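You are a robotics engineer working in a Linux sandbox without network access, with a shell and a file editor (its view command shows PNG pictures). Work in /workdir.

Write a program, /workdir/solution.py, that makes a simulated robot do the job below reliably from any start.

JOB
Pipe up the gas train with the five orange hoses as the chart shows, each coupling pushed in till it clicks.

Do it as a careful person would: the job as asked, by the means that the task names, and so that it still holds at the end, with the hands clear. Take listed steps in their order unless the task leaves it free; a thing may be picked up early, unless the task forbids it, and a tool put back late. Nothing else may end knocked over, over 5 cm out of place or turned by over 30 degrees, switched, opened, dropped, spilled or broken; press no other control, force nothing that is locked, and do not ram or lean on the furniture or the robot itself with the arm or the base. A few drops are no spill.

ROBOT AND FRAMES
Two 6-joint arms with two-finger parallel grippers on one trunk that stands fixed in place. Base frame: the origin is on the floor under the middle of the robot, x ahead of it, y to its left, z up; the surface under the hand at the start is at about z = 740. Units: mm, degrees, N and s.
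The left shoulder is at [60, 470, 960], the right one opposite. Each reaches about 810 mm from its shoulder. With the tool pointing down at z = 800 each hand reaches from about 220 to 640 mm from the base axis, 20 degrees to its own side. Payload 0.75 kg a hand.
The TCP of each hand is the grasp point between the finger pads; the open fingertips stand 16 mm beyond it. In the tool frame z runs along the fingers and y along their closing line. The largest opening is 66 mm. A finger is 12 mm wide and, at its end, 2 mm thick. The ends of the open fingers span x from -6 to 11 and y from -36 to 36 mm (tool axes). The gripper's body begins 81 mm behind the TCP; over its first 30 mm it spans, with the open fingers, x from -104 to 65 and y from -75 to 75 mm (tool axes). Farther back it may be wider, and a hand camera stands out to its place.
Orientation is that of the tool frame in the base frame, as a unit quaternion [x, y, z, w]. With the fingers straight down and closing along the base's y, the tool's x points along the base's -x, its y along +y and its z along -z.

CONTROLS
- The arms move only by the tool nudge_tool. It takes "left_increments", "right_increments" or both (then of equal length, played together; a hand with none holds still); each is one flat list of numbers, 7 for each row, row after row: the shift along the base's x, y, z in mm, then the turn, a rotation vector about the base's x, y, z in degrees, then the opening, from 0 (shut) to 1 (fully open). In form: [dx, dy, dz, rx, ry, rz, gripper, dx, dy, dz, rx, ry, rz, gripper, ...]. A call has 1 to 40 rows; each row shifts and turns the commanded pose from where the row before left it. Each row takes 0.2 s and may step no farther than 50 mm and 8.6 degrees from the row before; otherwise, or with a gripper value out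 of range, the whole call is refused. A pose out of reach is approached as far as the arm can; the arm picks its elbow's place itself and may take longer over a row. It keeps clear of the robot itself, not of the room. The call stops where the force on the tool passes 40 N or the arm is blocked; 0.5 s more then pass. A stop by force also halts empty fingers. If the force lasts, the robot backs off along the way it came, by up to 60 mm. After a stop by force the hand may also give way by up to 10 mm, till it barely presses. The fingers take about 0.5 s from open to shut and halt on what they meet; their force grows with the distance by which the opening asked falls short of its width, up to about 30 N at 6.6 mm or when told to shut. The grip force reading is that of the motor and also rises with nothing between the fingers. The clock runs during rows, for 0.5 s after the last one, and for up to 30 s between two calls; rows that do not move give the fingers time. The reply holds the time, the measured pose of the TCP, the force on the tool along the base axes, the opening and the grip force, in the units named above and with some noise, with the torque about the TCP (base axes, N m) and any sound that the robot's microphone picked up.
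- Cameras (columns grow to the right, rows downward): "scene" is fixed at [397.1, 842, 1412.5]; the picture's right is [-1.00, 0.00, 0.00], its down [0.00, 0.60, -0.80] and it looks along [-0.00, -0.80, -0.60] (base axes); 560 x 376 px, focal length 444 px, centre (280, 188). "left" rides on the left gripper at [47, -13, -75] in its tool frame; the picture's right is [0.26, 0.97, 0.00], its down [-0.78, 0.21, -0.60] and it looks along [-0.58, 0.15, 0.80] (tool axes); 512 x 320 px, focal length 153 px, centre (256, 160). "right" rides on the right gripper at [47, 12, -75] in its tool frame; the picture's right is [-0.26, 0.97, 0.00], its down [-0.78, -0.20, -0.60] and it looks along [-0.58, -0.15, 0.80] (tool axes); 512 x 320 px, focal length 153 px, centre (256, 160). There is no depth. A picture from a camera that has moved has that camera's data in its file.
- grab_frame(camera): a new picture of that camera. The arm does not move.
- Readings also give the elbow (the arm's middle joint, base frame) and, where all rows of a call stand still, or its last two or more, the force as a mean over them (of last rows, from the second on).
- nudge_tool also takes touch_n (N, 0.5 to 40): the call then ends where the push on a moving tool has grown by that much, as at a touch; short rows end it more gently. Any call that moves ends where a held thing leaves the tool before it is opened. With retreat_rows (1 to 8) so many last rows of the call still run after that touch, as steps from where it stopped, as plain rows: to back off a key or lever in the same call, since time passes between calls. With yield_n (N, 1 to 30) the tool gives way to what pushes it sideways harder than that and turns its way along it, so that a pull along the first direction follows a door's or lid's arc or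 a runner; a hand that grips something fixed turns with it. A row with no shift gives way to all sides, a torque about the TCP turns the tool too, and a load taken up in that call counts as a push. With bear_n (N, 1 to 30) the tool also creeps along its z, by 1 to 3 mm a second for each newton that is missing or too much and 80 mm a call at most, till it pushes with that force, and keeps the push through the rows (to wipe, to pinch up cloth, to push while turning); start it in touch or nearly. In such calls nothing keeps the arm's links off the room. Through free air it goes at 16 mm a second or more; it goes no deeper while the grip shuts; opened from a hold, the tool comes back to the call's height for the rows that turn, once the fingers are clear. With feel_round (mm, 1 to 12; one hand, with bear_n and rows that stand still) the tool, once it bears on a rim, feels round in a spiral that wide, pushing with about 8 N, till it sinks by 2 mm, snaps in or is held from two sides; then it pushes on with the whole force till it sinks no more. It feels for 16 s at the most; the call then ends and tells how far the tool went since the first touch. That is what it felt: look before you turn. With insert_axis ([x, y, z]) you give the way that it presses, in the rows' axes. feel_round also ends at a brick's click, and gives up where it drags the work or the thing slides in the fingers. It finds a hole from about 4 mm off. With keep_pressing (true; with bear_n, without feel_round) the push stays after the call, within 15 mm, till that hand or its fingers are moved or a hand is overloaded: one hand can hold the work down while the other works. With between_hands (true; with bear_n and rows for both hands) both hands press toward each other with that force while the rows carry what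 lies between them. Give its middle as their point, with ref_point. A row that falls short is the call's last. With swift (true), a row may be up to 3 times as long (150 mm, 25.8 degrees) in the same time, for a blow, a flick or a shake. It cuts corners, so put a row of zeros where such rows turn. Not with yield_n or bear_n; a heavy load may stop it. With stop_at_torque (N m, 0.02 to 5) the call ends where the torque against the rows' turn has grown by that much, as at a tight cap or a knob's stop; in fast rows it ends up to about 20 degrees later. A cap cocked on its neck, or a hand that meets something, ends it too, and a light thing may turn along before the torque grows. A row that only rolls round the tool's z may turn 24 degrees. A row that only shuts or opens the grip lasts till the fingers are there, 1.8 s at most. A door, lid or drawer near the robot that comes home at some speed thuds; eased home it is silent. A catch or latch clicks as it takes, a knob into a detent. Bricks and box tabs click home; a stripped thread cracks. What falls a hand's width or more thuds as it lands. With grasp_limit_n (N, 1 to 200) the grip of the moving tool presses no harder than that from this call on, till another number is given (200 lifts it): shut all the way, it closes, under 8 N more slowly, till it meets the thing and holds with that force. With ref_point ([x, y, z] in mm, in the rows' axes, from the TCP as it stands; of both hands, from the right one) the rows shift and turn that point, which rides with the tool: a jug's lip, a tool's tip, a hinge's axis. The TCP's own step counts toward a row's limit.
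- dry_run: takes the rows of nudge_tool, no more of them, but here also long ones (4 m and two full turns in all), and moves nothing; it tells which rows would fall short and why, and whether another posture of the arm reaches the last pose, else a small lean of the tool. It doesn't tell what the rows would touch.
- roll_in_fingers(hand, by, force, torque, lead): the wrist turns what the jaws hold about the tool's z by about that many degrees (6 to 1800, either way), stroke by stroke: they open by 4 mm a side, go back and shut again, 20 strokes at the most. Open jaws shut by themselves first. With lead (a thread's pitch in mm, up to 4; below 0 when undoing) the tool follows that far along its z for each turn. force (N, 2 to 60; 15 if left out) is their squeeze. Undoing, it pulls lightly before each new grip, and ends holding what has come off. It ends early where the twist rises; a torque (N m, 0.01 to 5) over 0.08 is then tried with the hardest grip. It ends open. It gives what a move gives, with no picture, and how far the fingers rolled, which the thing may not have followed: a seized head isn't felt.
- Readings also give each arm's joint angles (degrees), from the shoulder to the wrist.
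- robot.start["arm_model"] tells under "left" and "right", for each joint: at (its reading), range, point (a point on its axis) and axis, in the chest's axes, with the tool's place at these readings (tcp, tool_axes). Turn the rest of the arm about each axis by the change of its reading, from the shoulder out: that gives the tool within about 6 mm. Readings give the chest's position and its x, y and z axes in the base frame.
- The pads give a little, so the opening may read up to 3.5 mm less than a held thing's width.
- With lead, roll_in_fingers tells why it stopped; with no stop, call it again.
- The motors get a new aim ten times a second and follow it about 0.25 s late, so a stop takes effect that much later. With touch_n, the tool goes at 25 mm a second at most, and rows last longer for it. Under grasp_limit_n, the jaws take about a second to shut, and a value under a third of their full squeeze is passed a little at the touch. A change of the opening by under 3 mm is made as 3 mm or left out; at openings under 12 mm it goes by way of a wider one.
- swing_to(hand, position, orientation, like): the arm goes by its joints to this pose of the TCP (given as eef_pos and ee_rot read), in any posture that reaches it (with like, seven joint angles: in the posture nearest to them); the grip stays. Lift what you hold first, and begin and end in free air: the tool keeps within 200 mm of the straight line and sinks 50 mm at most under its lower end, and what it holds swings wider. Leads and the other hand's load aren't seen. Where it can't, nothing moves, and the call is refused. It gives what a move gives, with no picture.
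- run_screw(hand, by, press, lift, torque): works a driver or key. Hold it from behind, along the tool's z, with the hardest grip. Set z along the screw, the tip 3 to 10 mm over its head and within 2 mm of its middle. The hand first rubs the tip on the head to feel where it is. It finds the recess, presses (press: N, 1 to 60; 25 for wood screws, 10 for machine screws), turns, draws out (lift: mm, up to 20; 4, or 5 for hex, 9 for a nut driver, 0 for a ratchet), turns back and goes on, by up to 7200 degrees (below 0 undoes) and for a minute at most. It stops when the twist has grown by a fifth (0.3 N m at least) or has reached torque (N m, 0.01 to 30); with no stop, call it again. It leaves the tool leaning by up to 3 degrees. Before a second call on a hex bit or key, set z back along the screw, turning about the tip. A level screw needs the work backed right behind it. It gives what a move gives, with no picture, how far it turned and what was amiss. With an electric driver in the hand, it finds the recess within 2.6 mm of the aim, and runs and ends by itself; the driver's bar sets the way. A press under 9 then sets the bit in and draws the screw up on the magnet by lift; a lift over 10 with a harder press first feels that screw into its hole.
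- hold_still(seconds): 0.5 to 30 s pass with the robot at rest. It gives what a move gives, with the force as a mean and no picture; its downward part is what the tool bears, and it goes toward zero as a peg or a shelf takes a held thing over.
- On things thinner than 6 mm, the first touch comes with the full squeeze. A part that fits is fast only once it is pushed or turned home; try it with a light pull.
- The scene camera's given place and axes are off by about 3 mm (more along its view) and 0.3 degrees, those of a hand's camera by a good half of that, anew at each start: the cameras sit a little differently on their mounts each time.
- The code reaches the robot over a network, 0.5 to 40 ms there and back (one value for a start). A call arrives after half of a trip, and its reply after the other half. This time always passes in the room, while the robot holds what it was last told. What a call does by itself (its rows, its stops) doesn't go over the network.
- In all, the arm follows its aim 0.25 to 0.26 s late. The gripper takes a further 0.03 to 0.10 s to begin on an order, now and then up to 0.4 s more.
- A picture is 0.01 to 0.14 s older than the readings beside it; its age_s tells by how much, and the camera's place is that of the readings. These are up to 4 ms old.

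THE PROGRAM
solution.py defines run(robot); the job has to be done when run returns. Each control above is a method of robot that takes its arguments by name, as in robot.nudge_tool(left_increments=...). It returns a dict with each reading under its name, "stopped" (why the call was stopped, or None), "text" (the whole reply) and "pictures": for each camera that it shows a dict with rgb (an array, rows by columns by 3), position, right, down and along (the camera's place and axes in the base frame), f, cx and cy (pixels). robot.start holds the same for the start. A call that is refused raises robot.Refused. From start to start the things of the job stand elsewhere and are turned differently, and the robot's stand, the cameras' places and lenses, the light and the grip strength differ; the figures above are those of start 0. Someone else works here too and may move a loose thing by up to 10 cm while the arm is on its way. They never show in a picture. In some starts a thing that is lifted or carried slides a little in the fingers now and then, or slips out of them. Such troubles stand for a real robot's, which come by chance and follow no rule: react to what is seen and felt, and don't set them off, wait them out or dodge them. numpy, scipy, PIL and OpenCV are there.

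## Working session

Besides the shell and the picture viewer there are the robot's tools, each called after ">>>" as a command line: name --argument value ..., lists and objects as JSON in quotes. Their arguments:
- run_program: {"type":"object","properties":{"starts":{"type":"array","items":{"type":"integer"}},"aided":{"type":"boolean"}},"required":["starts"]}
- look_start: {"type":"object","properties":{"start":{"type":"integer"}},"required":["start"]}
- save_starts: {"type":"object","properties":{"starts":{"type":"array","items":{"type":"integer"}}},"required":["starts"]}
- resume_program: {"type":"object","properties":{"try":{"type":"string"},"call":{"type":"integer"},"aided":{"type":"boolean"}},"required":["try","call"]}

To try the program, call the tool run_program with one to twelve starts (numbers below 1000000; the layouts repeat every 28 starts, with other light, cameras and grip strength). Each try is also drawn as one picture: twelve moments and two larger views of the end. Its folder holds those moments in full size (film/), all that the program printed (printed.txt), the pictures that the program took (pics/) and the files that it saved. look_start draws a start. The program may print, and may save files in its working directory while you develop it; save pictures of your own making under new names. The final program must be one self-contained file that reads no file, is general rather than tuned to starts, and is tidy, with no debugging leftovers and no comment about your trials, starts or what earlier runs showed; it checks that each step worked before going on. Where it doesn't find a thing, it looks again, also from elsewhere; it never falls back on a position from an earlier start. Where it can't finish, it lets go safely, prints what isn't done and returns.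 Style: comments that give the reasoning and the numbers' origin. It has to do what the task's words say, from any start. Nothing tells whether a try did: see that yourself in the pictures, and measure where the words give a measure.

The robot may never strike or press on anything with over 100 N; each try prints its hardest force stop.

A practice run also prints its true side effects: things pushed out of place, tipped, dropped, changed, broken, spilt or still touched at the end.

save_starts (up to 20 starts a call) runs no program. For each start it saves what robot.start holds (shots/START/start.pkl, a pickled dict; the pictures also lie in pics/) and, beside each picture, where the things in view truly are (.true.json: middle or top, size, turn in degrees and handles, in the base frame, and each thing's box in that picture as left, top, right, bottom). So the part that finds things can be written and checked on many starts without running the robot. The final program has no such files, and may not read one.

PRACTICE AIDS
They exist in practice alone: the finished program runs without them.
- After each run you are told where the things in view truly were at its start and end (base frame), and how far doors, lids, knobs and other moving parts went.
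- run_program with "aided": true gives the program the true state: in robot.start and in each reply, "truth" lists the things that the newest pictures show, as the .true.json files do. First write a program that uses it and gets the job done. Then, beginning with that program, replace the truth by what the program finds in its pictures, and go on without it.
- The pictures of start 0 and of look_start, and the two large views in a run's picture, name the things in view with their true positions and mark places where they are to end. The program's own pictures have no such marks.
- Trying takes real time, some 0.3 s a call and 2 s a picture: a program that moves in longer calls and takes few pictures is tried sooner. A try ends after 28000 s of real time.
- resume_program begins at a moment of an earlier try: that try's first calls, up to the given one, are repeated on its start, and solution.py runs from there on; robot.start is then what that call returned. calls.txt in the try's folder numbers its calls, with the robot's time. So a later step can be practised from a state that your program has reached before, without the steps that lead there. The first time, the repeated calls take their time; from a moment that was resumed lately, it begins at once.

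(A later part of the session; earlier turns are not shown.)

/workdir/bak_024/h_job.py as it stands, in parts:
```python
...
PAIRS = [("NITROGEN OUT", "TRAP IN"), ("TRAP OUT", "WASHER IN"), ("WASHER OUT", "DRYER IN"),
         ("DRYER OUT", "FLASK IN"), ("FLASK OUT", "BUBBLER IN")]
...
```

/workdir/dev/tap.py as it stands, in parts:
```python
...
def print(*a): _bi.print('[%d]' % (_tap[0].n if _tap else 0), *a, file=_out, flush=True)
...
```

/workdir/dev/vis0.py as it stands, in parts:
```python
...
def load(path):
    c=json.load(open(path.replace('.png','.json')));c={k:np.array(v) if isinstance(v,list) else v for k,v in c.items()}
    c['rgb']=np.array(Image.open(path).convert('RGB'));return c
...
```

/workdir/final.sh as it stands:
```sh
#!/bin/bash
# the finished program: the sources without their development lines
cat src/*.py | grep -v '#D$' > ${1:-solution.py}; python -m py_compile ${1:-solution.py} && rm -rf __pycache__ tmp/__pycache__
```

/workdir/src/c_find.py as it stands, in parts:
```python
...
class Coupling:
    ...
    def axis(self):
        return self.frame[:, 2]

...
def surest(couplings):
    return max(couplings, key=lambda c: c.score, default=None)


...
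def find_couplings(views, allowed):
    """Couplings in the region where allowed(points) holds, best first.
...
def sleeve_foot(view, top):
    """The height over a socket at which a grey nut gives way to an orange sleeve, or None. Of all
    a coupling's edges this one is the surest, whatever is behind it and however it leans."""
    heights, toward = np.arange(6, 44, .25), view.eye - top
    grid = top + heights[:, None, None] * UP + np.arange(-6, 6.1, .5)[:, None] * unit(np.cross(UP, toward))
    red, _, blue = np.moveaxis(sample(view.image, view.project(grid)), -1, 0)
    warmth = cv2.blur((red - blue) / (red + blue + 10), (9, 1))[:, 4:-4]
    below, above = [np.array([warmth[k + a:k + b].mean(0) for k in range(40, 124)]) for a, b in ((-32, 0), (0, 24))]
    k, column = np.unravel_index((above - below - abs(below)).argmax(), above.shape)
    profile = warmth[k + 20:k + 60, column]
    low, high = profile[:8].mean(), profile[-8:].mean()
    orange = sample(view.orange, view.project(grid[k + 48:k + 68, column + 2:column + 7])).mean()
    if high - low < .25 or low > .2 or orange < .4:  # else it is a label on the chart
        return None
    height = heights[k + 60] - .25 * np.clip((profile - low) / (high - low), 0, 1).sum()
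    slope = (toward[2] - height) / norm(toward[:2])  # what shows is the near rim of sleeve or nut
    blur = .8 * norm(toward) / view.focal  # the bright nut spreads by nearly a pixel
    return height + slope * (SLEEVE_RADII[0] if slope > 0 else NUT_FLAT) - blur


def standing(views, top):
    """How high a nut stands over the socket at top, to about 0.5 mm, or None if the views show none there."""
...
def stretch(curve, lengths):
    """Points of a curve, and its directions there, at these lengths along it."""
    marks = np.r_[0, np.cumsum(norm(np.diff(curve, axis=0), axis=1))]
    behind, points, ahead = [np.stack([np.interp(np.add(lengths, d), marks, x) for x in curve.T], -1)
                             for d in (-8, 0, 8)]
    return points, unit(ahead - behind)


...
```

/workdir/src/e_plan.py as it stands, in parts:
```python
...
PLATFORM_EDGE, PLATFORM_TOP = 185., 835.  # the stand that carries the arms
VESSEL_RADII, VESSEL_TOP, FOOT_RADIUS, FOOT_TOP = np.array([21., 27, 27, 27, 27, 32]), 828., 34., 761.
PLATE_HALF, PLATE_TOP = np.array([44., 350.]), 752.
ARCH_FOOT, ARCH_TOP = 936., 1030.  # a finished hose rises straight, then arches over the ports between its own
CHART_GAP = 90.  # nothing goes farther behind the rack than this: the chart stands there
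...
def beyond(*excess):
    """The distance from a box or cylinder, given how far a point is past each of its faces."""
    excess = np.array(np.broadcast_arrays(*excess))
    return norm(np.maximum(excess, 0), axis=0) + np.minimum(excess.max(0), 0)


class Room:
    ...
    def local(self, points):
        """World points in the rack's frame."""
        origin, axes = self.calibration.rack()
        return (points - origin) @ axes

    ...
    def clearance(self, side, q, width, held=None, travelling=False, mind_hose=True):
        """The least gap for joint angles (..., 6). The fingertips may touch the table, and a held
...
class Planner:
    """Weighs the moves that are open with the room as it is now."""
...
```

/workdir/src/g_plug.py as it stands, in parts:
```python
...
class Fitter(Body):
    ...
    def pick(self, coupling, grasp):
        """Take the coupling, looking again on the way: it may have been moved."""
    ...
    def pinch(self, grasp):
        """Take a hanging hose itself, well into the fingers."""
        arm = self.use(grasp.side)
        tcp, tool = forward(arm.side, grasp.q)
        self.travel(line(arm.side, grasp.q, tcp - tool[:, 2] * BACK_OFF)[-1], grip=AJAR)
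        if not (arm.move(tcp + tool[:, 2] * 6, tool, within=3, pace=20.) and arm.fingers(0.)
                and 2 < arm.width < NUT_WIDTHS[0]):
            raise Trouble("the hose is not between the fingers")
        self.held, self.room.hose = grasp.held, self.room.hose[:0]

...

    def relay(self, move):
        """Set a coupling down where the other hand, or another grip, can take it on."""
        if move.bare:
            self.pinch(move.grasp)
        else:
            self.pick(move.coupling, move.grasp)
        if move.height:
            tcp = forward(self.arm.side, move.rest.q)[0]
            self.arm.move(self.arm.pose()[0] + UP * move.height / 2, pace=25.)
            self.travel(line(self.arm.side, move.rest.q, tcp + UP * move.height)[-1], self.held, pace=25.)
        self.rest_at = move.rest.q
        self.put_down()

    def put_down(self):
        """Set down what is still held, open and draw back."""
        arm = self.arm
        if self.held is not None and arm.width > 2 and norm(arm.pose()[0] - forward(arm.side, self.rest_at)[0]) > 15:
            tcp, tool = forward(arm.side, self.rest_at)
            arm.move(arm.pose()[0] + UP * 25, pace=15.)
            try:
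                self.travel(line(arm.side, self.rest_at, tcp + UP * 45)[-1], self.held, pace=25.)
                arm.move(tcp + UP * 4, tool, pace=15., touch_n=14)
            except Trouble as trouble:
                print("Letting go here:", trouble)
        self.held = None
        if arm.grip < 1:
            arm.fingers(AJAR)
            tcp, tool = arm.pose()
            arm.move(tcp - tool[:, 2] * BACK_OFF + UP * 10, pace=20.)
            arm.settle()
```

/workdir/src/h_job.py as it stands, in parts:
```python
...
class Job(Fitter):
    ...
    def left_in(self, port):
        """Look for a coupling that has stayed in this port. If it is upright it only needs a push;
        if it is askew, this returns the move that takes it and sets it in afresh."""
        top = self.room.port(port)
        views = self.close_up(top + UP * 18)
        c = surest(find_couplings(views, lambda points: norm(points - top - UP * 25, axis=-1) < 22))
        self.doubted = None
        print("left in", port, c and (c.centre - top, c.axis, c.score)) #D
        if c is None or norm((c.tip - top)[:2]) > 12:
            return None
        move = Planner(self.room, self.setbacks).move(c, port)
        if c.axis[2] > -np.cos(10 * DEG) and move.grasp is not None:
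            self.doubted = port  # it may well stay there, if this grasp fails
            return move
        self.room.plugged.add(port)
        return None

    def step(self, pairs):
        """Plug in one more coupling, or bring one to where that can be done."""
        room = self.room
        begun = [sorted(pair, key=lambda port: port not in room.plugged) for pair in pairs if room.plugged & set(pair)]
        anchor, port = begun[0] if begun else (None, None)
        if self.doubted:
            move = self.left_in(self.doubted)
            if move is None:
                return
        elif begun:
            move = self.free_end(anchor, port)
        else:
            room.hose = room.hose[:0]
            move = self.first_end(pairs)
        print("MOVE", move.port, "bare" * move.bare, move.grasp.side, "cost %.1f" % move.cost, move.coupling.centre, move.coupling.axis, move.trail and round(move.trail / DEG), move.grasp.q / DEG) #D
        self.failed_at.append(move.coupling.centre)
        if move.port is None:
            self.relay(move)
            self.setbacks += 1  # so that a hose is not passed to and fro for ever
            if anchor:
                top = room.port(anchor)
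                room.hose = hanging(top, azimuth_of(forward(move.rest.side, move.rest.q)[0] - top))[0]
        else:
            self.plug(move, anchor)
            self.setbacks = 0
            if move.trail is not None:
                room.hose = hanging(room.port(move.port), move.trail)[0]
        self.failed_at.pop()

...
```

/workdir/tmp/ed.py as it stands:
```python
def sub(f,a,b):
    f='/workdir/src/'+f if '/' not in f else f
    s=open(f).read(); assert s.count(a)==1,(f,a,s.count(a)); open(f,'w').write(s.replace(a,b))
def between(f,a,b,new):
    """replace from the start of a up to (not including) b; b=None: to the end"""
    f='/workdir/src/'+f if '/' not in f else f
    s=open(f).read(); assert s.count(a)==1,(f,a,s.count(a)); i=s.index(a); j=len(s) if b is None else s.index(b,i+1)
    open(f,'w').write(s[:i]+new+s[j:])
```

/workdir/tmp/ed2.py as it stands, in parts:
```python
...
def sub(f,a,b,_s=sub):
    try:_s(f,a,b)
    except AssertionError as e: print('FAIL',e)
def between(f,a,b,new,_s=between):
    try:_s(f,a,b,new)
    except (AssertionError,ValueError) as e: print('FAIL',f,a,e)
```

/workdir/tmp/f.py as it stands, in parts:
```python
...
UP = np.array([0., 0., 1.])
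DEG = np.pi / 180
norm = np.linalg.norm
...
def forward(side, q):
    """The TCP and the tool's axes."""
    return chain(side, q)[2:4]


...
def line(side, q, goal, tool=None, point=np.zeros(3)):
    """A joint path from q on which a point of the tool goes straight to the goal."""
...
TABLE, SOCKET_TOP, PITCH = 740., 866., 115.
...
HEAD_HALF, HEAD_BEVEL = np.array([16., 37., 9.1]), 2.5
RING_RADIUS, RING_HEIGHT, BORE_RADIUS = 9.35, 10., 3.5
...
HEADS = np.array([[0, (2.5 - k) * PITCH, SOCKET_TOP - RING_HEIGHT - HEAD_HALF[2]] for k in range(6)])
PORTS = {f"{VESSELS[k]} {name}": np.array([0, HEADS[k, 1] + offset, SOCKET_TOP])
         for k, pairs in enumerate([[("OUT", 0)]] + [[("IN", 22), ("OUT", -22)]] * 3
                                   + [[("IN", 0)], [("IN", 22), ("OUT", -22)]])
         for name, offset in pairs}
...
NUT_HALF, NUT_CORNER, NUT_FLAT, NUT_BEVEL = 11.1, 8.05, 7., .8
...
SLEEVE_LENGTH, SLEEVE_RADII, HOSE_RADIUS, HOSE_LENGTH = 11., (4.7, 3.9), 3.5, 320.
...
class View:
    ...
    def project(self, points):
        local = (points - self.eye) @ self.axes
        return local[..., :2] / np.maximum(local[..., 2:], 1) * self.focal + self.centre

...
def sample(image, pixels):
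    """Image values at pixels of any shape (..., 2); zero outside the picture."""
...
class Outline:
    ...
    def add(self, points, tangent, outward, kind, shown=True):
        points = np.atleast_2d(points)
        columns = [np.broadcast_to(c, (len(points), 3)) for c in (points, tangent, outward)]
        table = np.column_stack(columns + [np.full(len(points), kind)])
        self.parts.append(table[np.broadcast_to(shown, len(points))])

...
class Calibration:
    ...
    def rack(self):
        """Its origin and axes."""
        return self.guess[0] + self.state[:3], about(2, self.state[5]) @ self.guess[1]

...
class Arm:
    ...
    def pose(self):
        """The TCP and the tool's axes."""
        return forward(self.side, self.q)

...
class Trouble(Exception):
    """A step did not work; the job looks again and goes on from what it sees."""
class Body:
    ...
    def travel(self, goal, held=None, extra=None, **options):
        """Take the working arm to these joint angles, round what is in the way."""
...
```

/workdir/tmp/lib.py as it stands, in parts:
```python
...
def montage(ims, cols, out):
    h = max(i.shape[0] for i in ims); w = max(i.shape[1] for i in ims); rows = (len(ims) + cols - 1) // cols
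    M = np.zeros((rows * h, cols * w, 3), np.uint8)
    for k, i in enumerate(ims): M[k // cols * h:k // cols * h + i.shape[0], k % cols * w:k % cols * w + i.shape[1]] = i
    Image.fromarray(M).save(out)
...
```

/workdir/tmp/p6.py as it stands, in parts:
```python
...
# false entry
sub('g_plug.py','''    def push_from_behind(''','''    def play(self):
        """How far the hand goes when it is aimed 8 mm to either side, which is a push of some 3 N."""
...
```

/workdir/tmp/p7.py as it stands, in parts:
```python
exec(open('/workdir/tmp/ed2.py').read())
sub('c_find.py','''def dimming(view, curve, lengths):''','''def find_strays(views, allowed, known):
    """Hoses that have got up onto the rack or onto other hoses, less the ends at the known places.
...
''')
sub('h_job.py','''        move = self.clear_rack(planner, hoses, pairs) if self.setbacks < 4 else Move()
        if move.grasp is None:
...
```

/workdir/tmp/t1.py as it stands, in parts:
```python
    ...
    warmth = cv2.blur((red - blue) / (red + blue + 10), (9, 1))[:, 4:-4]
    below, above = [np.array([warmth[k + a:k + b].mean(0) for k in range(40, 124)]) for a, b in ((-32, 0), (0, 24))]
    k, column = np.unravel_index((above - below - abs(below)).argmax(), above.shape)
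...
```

View /workdir/tmp/a.png

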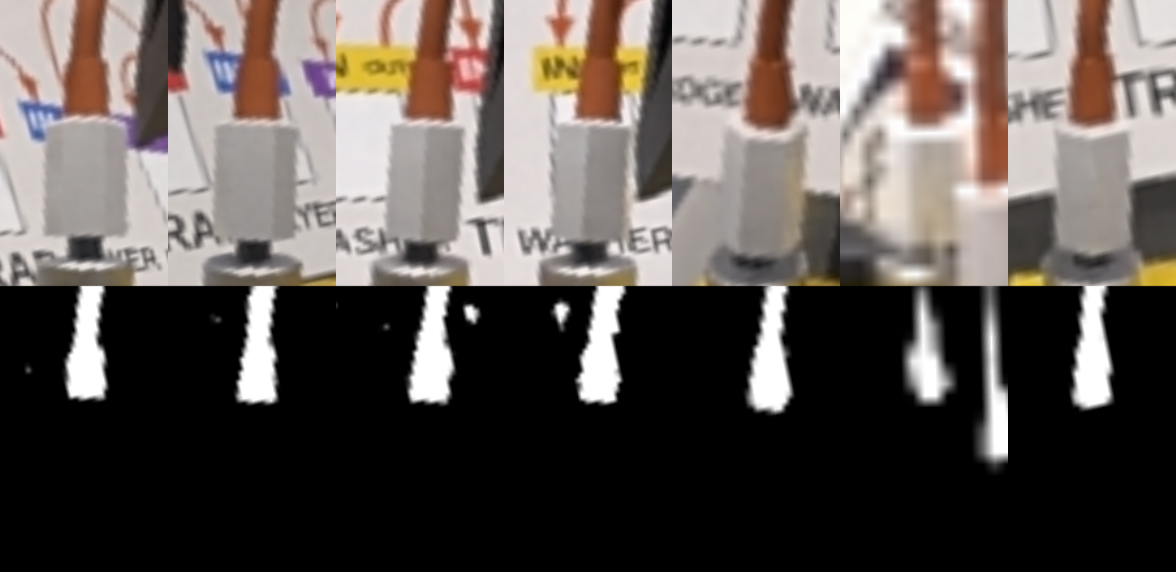

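```bash
cd /workdir && cat src/e_plan.py; python - <<'EOF'
import pickle
L=pickle.load(open('/workdir/runs/053_start106212/log.pkl','rb'))
for l in L:
    if l.get('n') in (689,690,691,692,693,724,750,794,822): print(l['n'],l['call'],l['r'].get('left_ft_force'),l['r'].get('left_mean force'),l['r'].get('left_eef_pos'),l['r'].get('left_grip_width'))
EOF
```

```text
# ---------------------------------------------------------------- keeping clear

# The hand as spheres in tool axes (x, y, z, radius), from its given spans and its pictures: one
# finger with y counted from its pad, and the body: rail, the blocks on either side of it, the
# wrist, and the rail's two front edges. The room's sizes are measured in the pictures.
FINGER_SPHERES = np.array([[-3, 2.5, 13, 3], [6.5, 2.5, 13, 3], [-1, 4, 1, 5], [7, 4, 1, 5], [3, 8, -18, 11],
                           [2, 18, -50, 20]])
BODY_SPHERES = np.array([[0, 58, -96, 19], [0, -58, -96, 19], [0, 25, -96, 25], [0, -25, -96, 25], [48, 0, -92, 21],
                         [-82, 0, -102, 28], [-48, 0, -112, 22], [0, 0, -135, 36], [0, 0, -170, 34], [0, 0, -200, 34]]
                        + [[x, s * y, -87, 10] for x in (-18, 18) for s in (1, -1) for y in (33, 51, 69)])
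PLATFORM_EDGE, PLATFORM_TOP = 185., 835.  # the stand that carries the arms
VESSEL_RADII, VESSEL_TOP, FOOT_RADIUS, FOOT_TOP = np.array([21., 27, 27, 27, 27, 32]), 828., 34., 761.
PLATE_HALF, PLATE_TOP = np.array([44., 350.]), 752.
ARCH_FOOT, ARCH_TOP = 936., 1030.  # a finished hose rises straight, then arches over the ports between its own
CHART_GAP = 90.  # nothing goes farther behind the rack than this: the chart stands there


def arm_spheres(side, q, width, held=None):
    """Centres (..., n, 3) and radii of spheres that cover forearm and hand, and a held coupling."""
    elbow, wrist, tcp, tool, _ = chain(side, q)
    finger = FINGER_SPHERES + [0, width / 2, 0, 0]
    hand = [finger, finger * [1, -1, 1, 1], BODY_SPHERES]
    if held is not None:
        hand.append(np.array([[*held.centre, 9], [*held.centre + held.axis * (TIP - 4), 4]]))
    hand = np.vstack(hand)
    centres = tcp[..., None, :] + hand[:, :3] @ np.swapaxes(tool, -1, -2)
    forearm = wrist[..., None, :] + np.array([[.2], [.4], [.6]]) * (elbow - wrist)[..., None, :]
    return np.concatenate([centres, forearm], -2), np.r_[hand[:, 3], [30] * 3]


def beyond(*excess):
    """The distance from a box or cylinder, given how far a point is past each of its faces."""
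    excess = np.array(np.broadcast_arrays(*excess))
    return norm(np.maximum(excess, 0), axis=0) + np.minimum(excess.max(0), 0)


class Room:
    """What the arms have to keep clear of."""

    def __init__(self, calibration):
        self.calibration, self.plugged = calibration, set()
        self.hose = np.zeros((0, 3))  # points along a hose that hangs from the rack
        self.random = np.random.default_rng(0)

    def local(self, points):
        """World points in the rack's frame."""
        origin, axes = self.calibration.rack()
        return (points - origin) @ axes

    def port(self, name):
        """The middle of a socket's mouth."""
        origin, axes = self.calibration.rack()
        return origin + axes @ PORTS[name]

    def distance(self, points):
        """From the stand, the rack and the finished hoses."""
        x, y, z = np.moveaxis(self.local(points), -1, 0)
        nearest = np.clip(np.round(2.5 - y / PITCH), 0, 5).astype(int)
        across = y - HEADS[nearest, 1]
        gaps = [beyond(points[..., 0] - PLATFORM_EDGE, z - PLATFORM_TOP), CHART_GAP - x,
                beyond(np.hypot(points[..., 0] - 60, abs(points[..., 1]) - 470) - 75, z - 1000),
                beyond(abs(x) - PLATE_HALF[0], abs(y) - PLATE_HALF[1], z - PLATE_TOP),
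                beyond(np.hypot(x, across) - FOOT_RADIUS, z - FOOT_TOP),
                beyond(np.hypot(x, across) - VESSEL_RADII[nearest], z - VESSEL_TOP),
                beyond(abs(x) - HEAD_HALF[0], abs(across) - HEAD_HALF[1], z - SOCKET_TOP + RING_HEIGHT)]
        for name in self.plugged:
            gaps.append(beyond(np.hypot(x, y - PORTS[name][1]) - NUT_CORNER, z - ARCH_FOOT))
        for pair in PAIRS:
            if self.plugged >= set(pair):  # an arch counts as a wall, since a hand that gets into one is hooked
                low, high = sorted(PORTS[name][1] for name in pair)
                gaps.append(beyond(abs(x) - HOSE_RADIUS, low - y, y - high, ARCH_FOOT - z, z - ARCH_TOP))
        return np.min(gaps, 0)

    def clearance(self, side, q, width, held=None, travelling=False, mind_hose=True):
        """The least gap for joint angles (..., 6). The fingertips may touch the table, and a held
        coupling's own hose is no obstacle, except when travelling, which also shuns the space of
        the finished hoses above the rack and the other arm's side."""
        centres, radii = arm_spheres(side, q, width, held)
        floor = TABLE + np.select([radii > 12, radii < 6], [10, 0 if travelling else -14], 0)
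        gaps = np.minimum(self.distance(centres), centres[..., 2] - floor)
        if mind_hose and len(self.hose):
            hose = norm(centres[..., None, :] - self.hose, axis=-1).min(-1) - HOSE_RADIUS
            gaps = np.minimum(gaps, hose + np.where(radii < 12, 0 if travelling else 100, 0))
        if travelling:  # other things may stand on the table beyond the rack's ends
            x, y, z = np.moveaxis(self.local(centres), -1, 0)
            gaps = np.min([gaps, beyond(-x - 22, abs(y) - 340, z - ARCH_TOP), beyond(520 - abs(y), z - 830),
                           centres[..., 1] * OUTWARD[side] + 290], 0)
            # Stretched out, or with its wrist over the shoulder, the arm cannot follow rows.
            reach = norm((chain(side, q)[1] - SHOULDER[side])[..., :2], axis=-1)
            return np.min([(gaps - radii).min(-1), (q[..., 2] - 22 * DEG) * 60, reach - 90], 0)
        return (gaps - radii).min(-1)

    def route(self, side, start, goal, width, held=None, extra=None, mind_hose=True):
        """The shortest clear joint path, straight or bent through one or two places; None if none.
        Near its ends it need be no clearer than they are. extra(paths) may add to their cost."""
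        share = np.linspace(0, 1, 24)[:, None]
        bends = np.array([4 * share * (1 - share), np.sin(2 * np.pi * share) / 2, np.sin(np.pi * share)**.5])
        ends = self.clearance(side, np.array([start, goal]), width, held, True, mind_hose) - 1
        need = np.minimum(14, np.minimum(ends[0] + 70 * share, ends[1] + 70 * (1 - share))[:, 0])
        best, best_cost = np.zeros((3, 6)), np.inf
        for spread in (0, 10, 20, 20, 10, 5, 30, 15, 8, 4):
            count = 60 if spread else 1
            shapes = best + self.random.normal(0, spread * DEG, (count, 3, 6)) * [.7, .7, .7, 1, 1, .5] * .6
            paths = start + share * (goal - start) + np.einsum("kso,nkj->nsj", bends, shapes)
            paths = np.clip(paths, JOINT_LOW, JOINT_HIGH)
            paths[:, [0, -1]] = start, goal
            short = np.maximum(need - self.clearance(side, paths, width, held, True, mind_hose), 0).sum(1)
            penalty = 30 * short + (extra(paths) if extra else 0)
            cost = path_length(side, paths) + penalty
            k = cost.argmin()
            if cost[k] < best_cost:
                best, best_cost, path, clear, flawless = shapes[k], cost[k], paths[k], short[k] < 8, penalty[k] < 1
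            if flawless and spread in (0, 5):
                break
        return path[1:] if clear else None


def path_length(side, paths):
    """The TCP's way in mm, with 100 mm added for each radian that the tool turns."""
    tcp, tool = forward(side, paths)
    turned = norm(np.diff(tool, axis=-3), axis=(-1, -2)) / np.sqrt(2)
    return (norm(np.diff(tcp, axis=-2), axis=-1) + 100 * turned).sum(-1)


# ---------------------------------------------------------------- choosing grasps

# Openings at which the fingers hold a nut (14 mm over flats, 16 over corners); the pads give 3.5 mm at most.
NUT_WIDTHS = 10., 17.5
AJAR, LOOSE = .44, .36  # openings to take a coupling and to let it go beside its neighbour
CORNER = np.array([9.5, 0, 16])  # the fingertip's corner on the camera's side
BACK_OFF = 45.  # how far the hand stops short of a grasp, to look


def in_hand(slant, lying=True):
    """A held coupling in tool axes. It slants from the fingers toward the camera, which so sees it
    side-on and the socket past it. The fingertip's corner stays 5 mm short of the nut's face, or it
    would land on the socket's ring. A lying nut can be taken only as deep as the table allows."""
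    axis, normal = np.array([np.sin(slant), 0, np.cos(slant)]), np.array([-np.cos(slant), 0, np.sin(slant)])
    depth = NUT_FLAT - 1.5 if lying else NUT_FLAT
    centre = CORNER - 5.5 * axis - (depth - 15.5 * np.cos(slant) * lying) * normal
    return Coupling(centre, axis, np.array([0, 1., 0]))


def holding(held, centre, axis, closing):
    """The TCP and tool axes that put a held coupling at centre along axis, the fingers closing
    as nearly as can be along closing."""
    closing = unit(closing - axis * (closing @ axis))
    pads = unit(np.array([0, 1., 0]) - held.axis * held.axis[1])
    tool = np.c_[np.cross(closing, axis), closing, axis] @ np.array([np.cross(pads, held.axis), pads, held.axis])
    return centre - tool @ held.centre, tool


def posture_cost(q):
    """Small for a posture with room to correct in: off the joint limits, elbow and wrist bent."""
    margin = np.minimum(q - JOINT_LOW, JOINT_HIGH - q).min()
    return 2 * sum(max(1 - room / (enough * DEG), 0)
                   for room, enough in ((margin, 15), (q[2] - CRANK, 45), (abs(q[4]), 30)))


def stays_bent(q, other):
    """Whether the wrist keeps well off straight between two near postures."""
    return (abs(other - q).max() < 45 * DEG and q[4] * other[4] > 0
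            and min(abs(q[4]), abs(other[4])) > STRAIGHT + 4 * DEG)


class Grasp(NamedTuple):
    """One arm's way of holding a coupling where it is."""
    cost: float
    side: str
    q: np.ndarray
    held: Coupling  # in tool axes


def grasps(room, side, coupling, way):
    """Each way that this arm can take the coupling, best first: from the hose's side (way 1), or from
    the stem's (way -1), which is no use for plugging but needs no room behind the nut."""
    if coupling.lying:
        across = unit(np.cross(coupling.axis * way, UP))
        rolls = [(turn(coupling.axis * roll * DEG) @ across, abs(roll) / 8) for roll in (0, 10, -10, 20, -20, 30, -30)]
    else:
        rolls = [(turn(coupling.axis * roll * DEG) @ coupling.frame[:, 0], 0) for roll in range(0, 360, 15)]
    options, backs = [], []
    for slant in (60, 72, 48, 82):
        held = in_hand(slant * DEG, coupling.lying)
        held = Coupling(held.centre, held.axis * way, held.frame[:, 1])
        for closing, cost in rolls:
            tcp, tool = holding(held, coupling.centre, coupling.axis, closing)
            for q in inverse(side, tcp, tool):
                back = [b for b in inverse(side, tcp - tool[:, 2] * BACK_OFF, tool) if stays_bent(q, b)]
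                if back:
                    options.append(Grasp(cost + abs(slant - 62) / 15 + posture_cost(q), side, q, held))
                    backs.append([q, back[0]])
    gaps = room.clearance(side, np.array(backs), AJAR * OPENING).min(1) if options else []
    return sorted([option._replace(cost=option.cost + max(7 - gap, 0) / 3)
                   for option, gap in zip(options, gaps) if gap > 1], key=lambda option: option.cost)


def seats(room, side, held, port):
    """Costs, joint angles and azimuths of the ways that this arm can hold the coupling over the port."""
    rows, top = [], room.port(port)
    for azimuth in np.arange(-70, 71, 10) * DEG:
        tcp, tool = holding(held, top + UP * NUT_HALF, -UP, heading(azimuth + 90 * DEG))
        for q in inverse(side, tcp, tool):
            for above in inverse(side, tcp + UP * 20, tool):
                if stays_bent(q, above):
                    rows.append([posture_cost(q) + (azimuth / (70 * DEG))**2, azimuth, *q, *above])
    rows = np.array(rows).reshape(-1, 14)
    gaps = room.clearance(side, rows[:, 2:8], LOOSE * OPENING)
    rows, gaps = rows[gaps > 1.5], gaps[gaps > 1.5]
    return rows[:, 0] + np.maximum(7 - gaps, 0) / 3, rows[:, 8:], rows[:, 1]


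def best_seat(options, q, trail=None):
    """The cost and joint angles of the seat that is best reached from q. If the hose is to hang
    toward the azimuth trail, the hand has to come from another side."""
    costs, joints, azimuths = options
    if not len(costs):
        return np.inf, None
    costs = costs + abs(joints - q) @ [.2, .2, .2, .45, .45, .45]
    if trail is not None:
        costs = costs + np.maximum(abs(wrapped(trail - azimuths)) - 95 * DEG, 0) / (20 * DEG)
    return costs.min(), joints[costs.argmin()]


class Move(NamedTuple):
    """One coupling's way into a port, or to a place of rest."""
    cost: float = np.inf
    coupling: Coupling = None
    grasp: Grasp = None
    port: str = None
    trail: float = None  # the azimuth in which the hose is to hang from the port
    rest: Grasp = None
    bare: bool = False  # the "coupling" is a stretch of bare hose
    height: float = 0.  # how far over the place of rest it has to be carried


def cheapest(moves):
    return min(moves, key=lambda move: move.cost, default=Move())


class Planner:
    """Weighs the moves that are open with the room as it is now."""
    TRAIL = 138 * DEG  # a first end's hose should hang in front of the rack, beside the hand

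    def __init__(self, room, whim=0.):
        self.room, self.known, self.whim = room, {}, whim  # whim: chance costs, so as not to repeat what failed

    def once(self, key, compute):
        """Keep a result for the life of this planner."""
            self.known[key] = compute()

    def grasps(self, coupling, way=1):
        """The better grasps of both arms."""
        return self.once((coupling, way), lambda: [grasp for side in SHOULDER
                                                   for grasp in grasps(self.room, side, coupling, way)[:40]])

    def move(self, coupling, port, trail=None):
        """The best way to take the coupling into the port with one grasp."""
        best = Move()
        for grasp in self.grasps(coupling):
            options = self.once((grasp.side, port, *grasp.held.centre),
                                lambda: seats(self.room, grasp.side, grasp.held, port))
            cost = grasp.cost + best_seat(options, grasp.q, trail)[0] + self.whim * self.room.random.random()
            if cost < best.cost:
                best = Move(cost, coupling, grasp, port, trail)
        return best

    def relay(self, coupling, places):
        """The best way to set the coupling down at one of the places, which are given as couplings,
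        each with the cost of going on from there."""
        return cheapest(Move(grasp.cost + rest.cost + onward + .5 * abs(grasp.q - rest.q).sum() + (way < 0)
                             + self.whim * self.room.random.random(), coupling, grasp, rest=rest)
                        for way in (1, -1) for grasp in self.grasps(coupling, way)
                        for place, onward in places for rest in self.grasps(place, way)
                        if rest.side == grasp.side and rest.held.axis @ grasp.held.axis > .999)

    def last_move(self, end, anchor, port):
        """The best way on with a hose's loose end: into its port, or else round to the rack's front."""
        move = self.move(end, port)
        if move.cost > 8:
            places = [hanging(self.room.port(anchor), azimuth * DEG)[1] for azimuth in range(125, 240, 10)]
            detour = self.relay(end, [(place, 2 * self.move(place, port).cost + 4) for place in places])
            move = cheapest([move, detour])
        return move

    def draw_out(self, anchor, port):
        """The best way to take the hanging hose by its middle and hang it out to the rack's front."""
        hangs = [hanging(self.room.port(anchor), azimuth * DEG) for azimuth in range(135, 230, 15)]
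        moves = [self.relay(Coupling(*stretch(self.room.hose, length)),
                            [(Coupling(*stretch(curve, length)),
                              self.move(end, port).cost + self.whim * self.room.random.random())
                             for curve, end in hangs])
                 for length in np.arange(150., 301, 30)]
        return cheapest(moves)._replace(bare=True)

    def first_move(self, coupling, pair):
        """The best way to begin a pair with this coupling, with an eye on the hose's other end. The hose
        has to hang to the side to which it lies: it cannot swing past the hand, nor past the rack."""
        moves, lie = [], azimuth_of(-coupling.axis)
        trail = np.copysign(self.TRAIL, lie)
        for port, other in (pair, pair[::-1]):
            later = self.once((port, trail), lambda: self.move(hanging(self.room.port(port), trail)[1], other).cost)
            move = self.move(coupling, port, trail)
            moves.append(move._replace(cost=move.cost + later + 4 * np.cos(lie)**2))
        return cheapest(moves)

    def pull_off(self, coupling, crossing):
        """The best way to draw a hose off what it crosses at that point, and lay it on the table, short
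        of the edge and of the other things beyond the rack's ends. A long pull also undoes a twist."""
        places = []
        for length, cost in ((SPAN + 170, 0), (SPAN + 120, 1.5), (SPAN + 70, 3)):
            for way in (heading(azimuth * DEG) for azimuth in (115, 122, 129, -115, -122, -129)):
                place = Coupling(crossing * [1, 1, 0] + way * length + UP * (TABLE + NUT_FLAT), way)
                x, y, _ = self.room.local(place.centre)
                if abs(y) < 500 and x > 35 - TABLE_DEPTH:
                    places.append((place, cost + 3 * norm(way - coupling.axis)))
        return self.relay(coupling, places)._replace(height=200.)

    def begin(self, hoses, pairs):
        """Share out the hoses among the pairs so that all first moves are easy; returns the easiest."""
        table = [[cheapest(move._replace(cost=move.cost + c.trouble)
                           for c in hose.ends for move in [self.first_move(c, pair)])
                  for hose in hoses] + [Move()] * len(pairs) for pair in pairs]
        rows, columns = linear_sum_assignment([[min(move.cost, 40) for move in row] for row in table])
        move = cheapest(table[i][j] for i, j in zip(rows, columns))
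        if move.grasp is None:  # what is left lies out of reach of the hand that would have to plug it
            places = [Coupling(np.array([x, y, TABLE + NUT_FLAT]), np.array([0, way, 0.]))
                      for x in (300., 370.) for way in (1, -1) for y in (0, way * 70)]
            places = [(place, min(self.first_move(place, pair).cost for pair in pairs)) for place in places]
            move = cheapest(self.relay(c, [(place, onward + c.trouble + 3 * norm(place.axis - c.axis))
                                           for place, onward in places]) for hose in hoses for c in hose.ends)
        return move


def hanging(top, azimuth):
    """The curve and free coupling of a hose that is plugged in at top only. As seen in the
    pictures, it arches 100 mm over the socket and stands on its tip some 205 mm away."""
    end = Coupling(top * [1, 1, 0] + heading(azimuth) * 205 + UP * (TABLE + 23), heading(azimuth) * .35 - UP * .937)
    u = np.linspace(0, 1, 30)[:, None]
    knots = [top + UP * 30, top + UP * 170, end.centre - end.axis * 200, end.centre - end.axis * 20]
    return sum(k * w * u**n * (1 - u)**(3 - n) for n, (k, w) in enumerate(zip(knots, (1, 3, 3, 1)))), end
689 nudge_tool [4.4, -5.1, -3.0] None [567.6, 74.6, 919.8] 28.9
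690 nudge_tool [4.3, -5.6, 0.2] [4.34, -5.43, -0.53] [567.7, 73.9, 920.3] 3.4
691 nudge_tool [4.9, -3.0, -15.0] None [565.8, 73.9, 921.4] 3.4
692 swing_to [7.5, -8.3, -2.8] None [566.4, 74.3, 919.8] 3.4
693 nudge_tool [10.8, -5.8, -6.6] None [562.9, 76.9, 921.6] 3.8
724 nudge_tool [10.0, -10.1, -12.7] None [566.8, 75.9, 916.8] 3.4
750 nudge_tool [5.6, -5.7, -12.1] None [567.8, 73.2, 915.7] 3.4
794 nudge_tool [6.9, -6.8, -13.9] None [568.2, 75.0, 920.6] 3.8
822 nudge_tool [4.9, -4.8, -13.0] None [563.4, 52.8, 911.2] 3.4
```

```bash
cd /workdir && python - <<'EOF'
exec(open('/workdir/tmp/lib.py').read())
fs=['053_start105178/pics/644_left','053_start105178/pics/646_left','053_start101034/pics/911_left','053_start101034/pics/916_right']
ims=[cv2.resize(np.array(Image.open(f'runs/{f}.png').convert('RGB'))[::-1,::-1].copy(),None,fx=1.25,fy=1.25,interpolation=cv2.INTER_CUBIC) for f in fs]
ims+=[cv2.resize(np.array(Image.open(sorted(glob.glob(f'runs/053_start{s}/film/*'))[-1]).convert('RGB'))[60:300,20:404],(640,400),interpolation=cv2.INTER_CUBIC) for s in (105178,101034)]
montage(ims,2,'tmp/a.png')
EOF
cat tmp/ed2.py
```

```text
exec(open('/workdir/tmp/ed.py').read())
def sub(f,a,b,_s=sub):
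    try:_s(f,a,b)
    except AssertionError as e: print('FAIL',e)
def between(f,a,b,new,_s=between):
    try:_s(f,a,b,new)
    except (AssertionError,ValueError) as e: print('FAIL',f,a,e)
```

View /workdir/tmp/a.png

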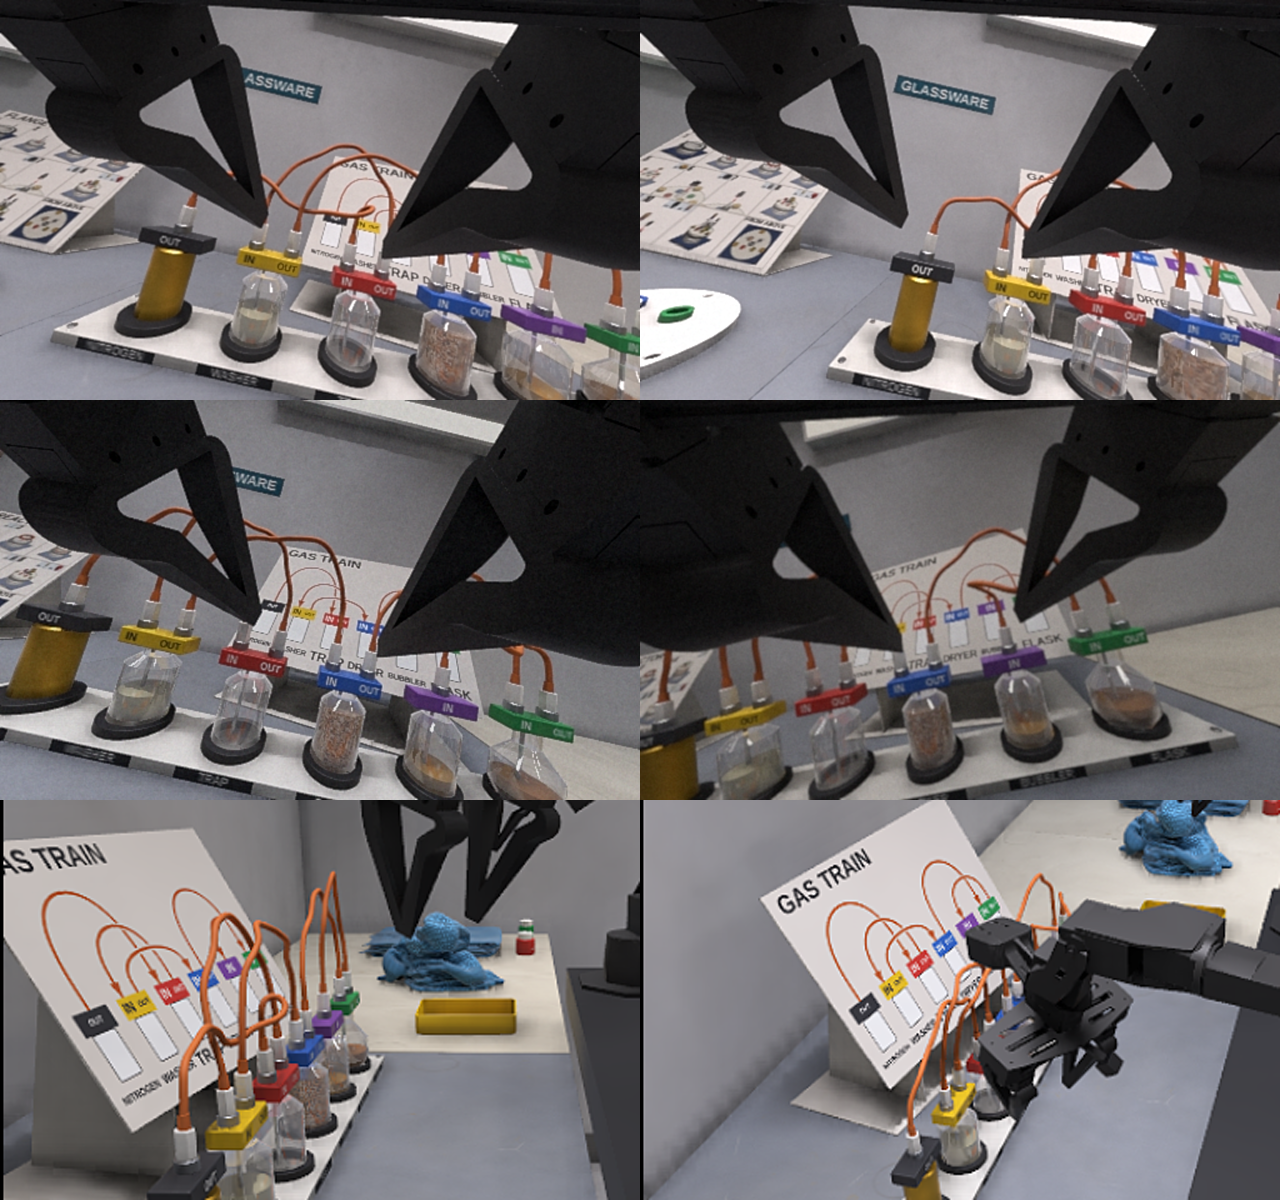

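```bash
cd /workdir && mkdir -p bak_053 && cp src/*.py bak_053/ && cat tmp/ed.py && cat > tmp/e1.py <<'EOF'
exec(open('/workdir/tmp/ed2.py').read())
between('c_find.py','    below, above = [np.array([warmth','    height = heights[k + 60]',
'''    orange = cv2.blur(sample(view.orange, view.project(grid)), (5, 1))[:, 4:-4]
    below, above, sleeve = [np.array([field[k + a:k + b].mean(0) for k in range(40, 124)])
                            for field, a, b in ((warmth, -32, 0), (warmth, 0, 24), (orange, 8, 28))]
    step = (above - below - abs(below)) * (sleeve > .4)  # the chart's yellow and red labels are warm too
    k, column = np.unravel_index(step.argmax(), step.shape)
    profile = warmth[k + 20:k + 60, column]
    low, high = profile[:8].mean(), profile[-8:].mean()
    if step.max() <= 0 or high - low < .25 or low > .2:
        return None
''')
between('h_job.py','        c = surest(find_couplings(views, lambda points: norm(points - top','    def step(self',
'''        found = find_couplings(views, lambda points: norm(points - top - UP * 25, axis=-1) < 22)
        c, self.doubted = surest([c for c in found if norm((c.tip - top)[:2]) < 12]), None
        print("left in", port, c and (c.centre - top, c.axis, c.score)) #D
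        if c is not None and c.axis[2] > -np.cos(10 * DEG):
            move = Planner(self.room, self.setbacks).move(c, port)
            if move.grasp is not None:
                self.doubted = port  # it may well stay there, if this grasp fails
                return move
        if c is not None or standing(views, top) is not None:
            self.room.plugged.add(port)
        return None

''')
between('e_plan.py','    def distance(self, points):','    def clearance(self',
'''    def from_hoses(self, points):
        """The distance from the plugged-in couplings and the finished hoses."""
        x, y, z = np.moveaxis(self.local(points), -1, 0)
        gaps = [np.full_like(x, np.inf)]
        for name in self.plugged:
            gaps.append(beyond(np.hypot(x, y - PORTS[name][1]) - NUT_CORNER, z - ARCH_FOOT))
        for pair in PAIRS:
            if self.plugged >= set(pair):  # an arch counts as a wall, since a hand that gets into one is hooked
                low, high = sorted(PORTS[name][1] for name in pair)
                gaps.append(beyond(abs(x) - HOSE_RADIUS, low - y, y - high, ARCH_FOOT - z, z - ARCH_TOP))
        return np.min(gaps, 0)

    def distance(self, points):
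        """From those, the stand and the rack."""
        x, y, z = np.moveaxis(self.local(points), -1, 0)
        nearest = np.clip(np.round(2.5 - y / PITCH), 0, 5).astype(int)
        across = y - HEADS[nearest, 1]
        return np.min([self.from_hoses(points), beyond(points[..., 0] - PLATFORM_EDGE, z - PLATFORM_TOP), CHART_GAP - x,
                       beyond(np.hypot(points[..., 0] - 60, abs(points[..., 1]) - 470) - 75, z - 1000),
                       beyond(abs(x) - PLATE_HALF[0], abs(y) - PLATE_HALF[1], z - PLATE_TOP),
                       beyond(np.hypot(x, across) - FOOT_RADIUS, z - FOOT_TOP),
                       beyond(np.hypot(x, across) - VESSEL_RADII[nearest], z - VESSEL_TOP),
                       beyond(abs(x) - HEAD_HALF[0], abs(across) - HEAD_HALF[1], z - SOCKET_TOP + RING_HEIGHT)], 0)

''')
sub('e_plan.py','''hang it out to the rack's front."""''','''hang it out to the rack's front. Not
        close to a finished hose: that may be what was traced there, and it must not be pulled."""''')
sub('e_plan.py','''                 for length in np.arange(150., 301, 30)]''','''                 for length in np.arange(150., 301, 30)
                 if self.room.from_hoses(stretch(self.room.hose, length)[0]) > 12]''')
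between('g_plug.py','''            arm.move(arm.pose()[0] + UP * 25, pace=15.)
            try:''','                self.travel(line(arm.side, self.rest_at, tcp + UP * 45)',
'''            try:
                self.lift()
''')
sub('g_plug.py','''    def relay(self, move):''','''    def lift(self):
        """Raise the hand a little, which pulls with some 15 N. What does not come along is not to be forced."""
        start = self.arm.pose()[0]
        self.arm.move(start + UP * 25, pace=15.)
        if self.arm.pose()[0][2] - start[2] < 6:
            raise Trouble("the hose is caught")

    def relay(self, move):''')
EOF
cd src && python ../tmp/e1.py; cd .. && python tmp/t1.py | grep -v '^  ' && sed -n '/def lift/,$p' src/g_plug.py; grep -n "def surest" -A4 src/*.py; grep -n "def stretch" -A8 src/*.py
```

```text
def sub(f,a,b):
    f='/workdir/src/'+f if '/' not in f else f
    s=open(f).read(); assert s.count(a)==1,(f,a,s.count(a)); open(f,'w').write(s.replace(a,b))
def between(f,a,b,new):
    """replace from the start of a up to (not including) b; b=None: to the end"""
    f='/workdir/src/'+f if '/' not in f else f
    s=open(f).read(); assert s.count(a)==1,(f,a,s.count(a)); i=s.index(a); j=len(s) if b is None else s.index(b,i+1)
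    open(f,'w').write(s[:i]+new+s[j:])
549 True [567.29 104.3  866.  ] 129.80023428120688 26.46711654289023
566 True [567.34 104.26 866.  ] 136.41406272750194 26.60853057286967
570 True [567.37 104.23 866.  ] 135.67297729794115 26.612585951806967
574 True [567.38 104.21 866.  ] 133.44892915598678 26.672052765803407
580 True [567.38 104.21 866.  ] 185.85053213090947 26.893524674241515
845 True [567.21 104.35 866.  ] 1133.0476440860161 26.1999393059998
848 True [567.21 104.35 866.  ] 181.0644510830352 27.31348875175152
    def lift(self):
        """Raise the hand a little, which pulls with some 15 N. What does not come along is not to be forced."""
        start = self.arm.pose()[0]
        self.arm.move(start + UP * 25, pace=15.)
        if self.arm.pose()[0][2] - start[2] < 6:
            raise Trouble("the hose is caught")

    def relay(self, move):
        """Set a coupling down where the other hand, or another grip, can take it on."""
        if move.bare:
            self.pinch(move.grasp)
        else:
            self.pick(move.coupling, move.grasp)
        if move.height:
            tcp = forward(self.arm.side, move.rest.q)[0]
            self.arm.move(self.arm.pose()[0] + UP * move.height / 2, pace=25.)
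            self.travel(line(self.arm.side, move.rest.q, tcp + UP * move.height)[-1], self.held, pace=25.)
        self.rest_at = move.rest.q
        self.put_down()

    def put_down(self):
        """Set down what is still held, open and draw back."""
        arm = self.arm
        if self.held is not None and arm.width > 2 and norm(arm.pose()[0] - forward(arm.side, self.rest_at)[0]) > 15:
            tcp, tool = forward(arm.side, self.rest_at)
            try:
                self.lift()
                self.travel(line(arm.side, self.rest_at, tcp + UP * 45)[-1], self.held, pace=25.)
                arm.move(tcp + UP * 4, tool, pace=15., touch_n=14)
            except Trouble as trouble:
                print("Letting go here:", trouble)
        self.held = None
        if arm.grip < 1:
            arm.fingers(AJAR)
            tcp, tool = arm.pose()
            arm.move(tcp - tool[:, 2] * BACK_OFF + UP * 10, pace=20.)
            arm.settle()
src/c_find.py:103:def surest(couplings):
src/c_find.py-104-    return max(couplings, key=lambda c: c.score, default=None)
src/c_find.py-105-
src/c_find.py-106-
src/c_find.py-107-# Probes around the place where the hose enters the nut: mm toward the tip, and across.
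src/c_find.py:324:def stretch(curve, lengths):
src/c_find.py-325-    """Points of a curve, and its directions there, at these lengths along it."""
src/c_find.py-326-    marks = np.r_[0, np.cumsum(norm(np.diff(curve, axis=0), axis=1))]
src/c_find.py-327-    behind, points, ahead = [np.stack([np.interp(np.add(lengths, d), marks, x) for x in curve.T], -1)
src/c_find.py-328-                             for d in (-8, 0, 8)]
src/c_find.py-329-    return points, unit(ahead - behind)
src/c_find.py-330-
src/c_find.py-331-
src/c_find.py-332-class Hose(NamedTuple):
```

```bash
cd /workdir && cat > tmp/e1.py <<'EOF'
exec(open('/workdir/tmp/ed2.py').read())
between('g_plug.py','    def lift(self):','        self.rest_at = move.rest.q',
'''    def relay(self, move):
        """Set a coupling down where the other hand, or another grip, can take it on."""
        if move.bare:
            self.pinch(move.grasp)
        else:
            self.pick(move.coupling, move.grasp)
        start = self.arm.pose()[0]
        self.arm.move(start + UP * 25, pace=15.)  # a pull of some 15 N; what resists that is not to be forced
        if self.arm.pose()[0][2] < start[2] + 6:
            raise Trouble("the hose is caught")
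        if move.height:
            tcp = forward(self.arm.side, move.rest.q)[0]
            self.arm.move(start + UP * move.height / 2, pace=25.)
            self.travel(line(self.arm.side, move.rest.q, tcp + UP * move.height)[-1], self.held, pace=25.)
''')
sub('g_plug.py','''            try:
                self.lift()
''','''            arm.move(arm.pose()[0] + UP * 25, pace=15.)
            try:
''')
sub('g_plug.py','''        self.held, self.room.hose = grasp.held, self.room.hose[:0]''','''        self.held, self.rest_at, self.room.hose = grasp.held, arm.q, self.room.hose[:0]''')
EOF
python tmp/e1.py; ./final.sh tmp/f.py && python tmp/lint.py tmp/f.py | grep -v 'no doc'; diff <(cat bak_053/*.py) <(cat src/*.py) | grep -c '^[<>]'; ls tmp/*.py | tr '\n' ' '; grep -l "standing(" tmp/*.py
```

```text
prints: [2152, 2149, 1927, 2136]
67
tmp/cal.py tmp/cal2.py tmp/calls.py tmp/camerr.py tmp/cmap.py tmp/cmd.py tmp/cmd2.py tmp/det.py tmp/e.py tmp/e1.py tmp/ed.py tmp/ed2.py tmp/f.py tmp/f027.py tmp/f028.py tmp/f029.py tmp/fcmp.py tmp/final.py tmp/final_037.py tmp/fing.py tmp/fits.py tmp/frun.py tmp/geo.py tmp/h.py tmp/hf.py tmp/hl.py tmp/kal.py tmp/kal2.py tmp/lead.py tmp/lead2.py tmp/lib.py tmp/lib2.py tmp/lint.py tmp/mkds.py tmp/mkheld.py tmp/mkst.py tmp/mksv.py tmp/model.py tmp/mont.py tmp/p1.py tmp/p2.py tmp/p3.py tmp/p4.py tmp/p5.py tmp/p6.py tmp/p7.py tmp/pics.py tmp/pl.py tmp/rc.py tmp/replay.py tmp/st2.py tmp/stiff.py tmp/t1.py tmp/t10.py tmp/t11.py tmp/t12.py tmp/t13.py tmp/t14.py tmp/t15.py tmp/t16.py tmp/t17.py tmp/t18.py tmp/t19.py tmp/t2.py tmp/t20.py tmp/t21.py tmp/t22.py tmp/t23.py tmp/t24.py tmp/t25.py tmp/t26.py tmp/t27.py tmp/t28.py tmp/t29.py tmp/t3.py tmp/t30.py tmp/t31.py tmp/t32.py tmp/t33.py tmp/t34.py tmp/t35.py tmp/t36.py tmp/t37.py tmp/t38.py tmp/t39.py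 tmp/t4.py tmp/t40.py tmp/t41.py tmp/t42.py tmp/t43.py tmp/t44.py tmp/t45.py tmp/t5.py tmp/t6.py tmp/t7.py tmp/t8.py tmp/t9.py tmp/tr.py tmp/u1.py tmp/u2.py tmp/u3.py tmp/up.py tmp/v1.py tmp/v2.py tmp/v3.py tmp/v4.py tmp/v5.py tmp/v6.py tmp/w1.py tmp/w2.py tmp/w3.py tmp/w4.py tmp/f.py
tmp/f027.py
tmp/f028.py
tmp/f029.py
tmp/fcmp.py
tmp/final.py
tmp/final_037.py
tmp/frun.py
tmp/st2.py
tmp/t10.py
tmp/t34.py
```

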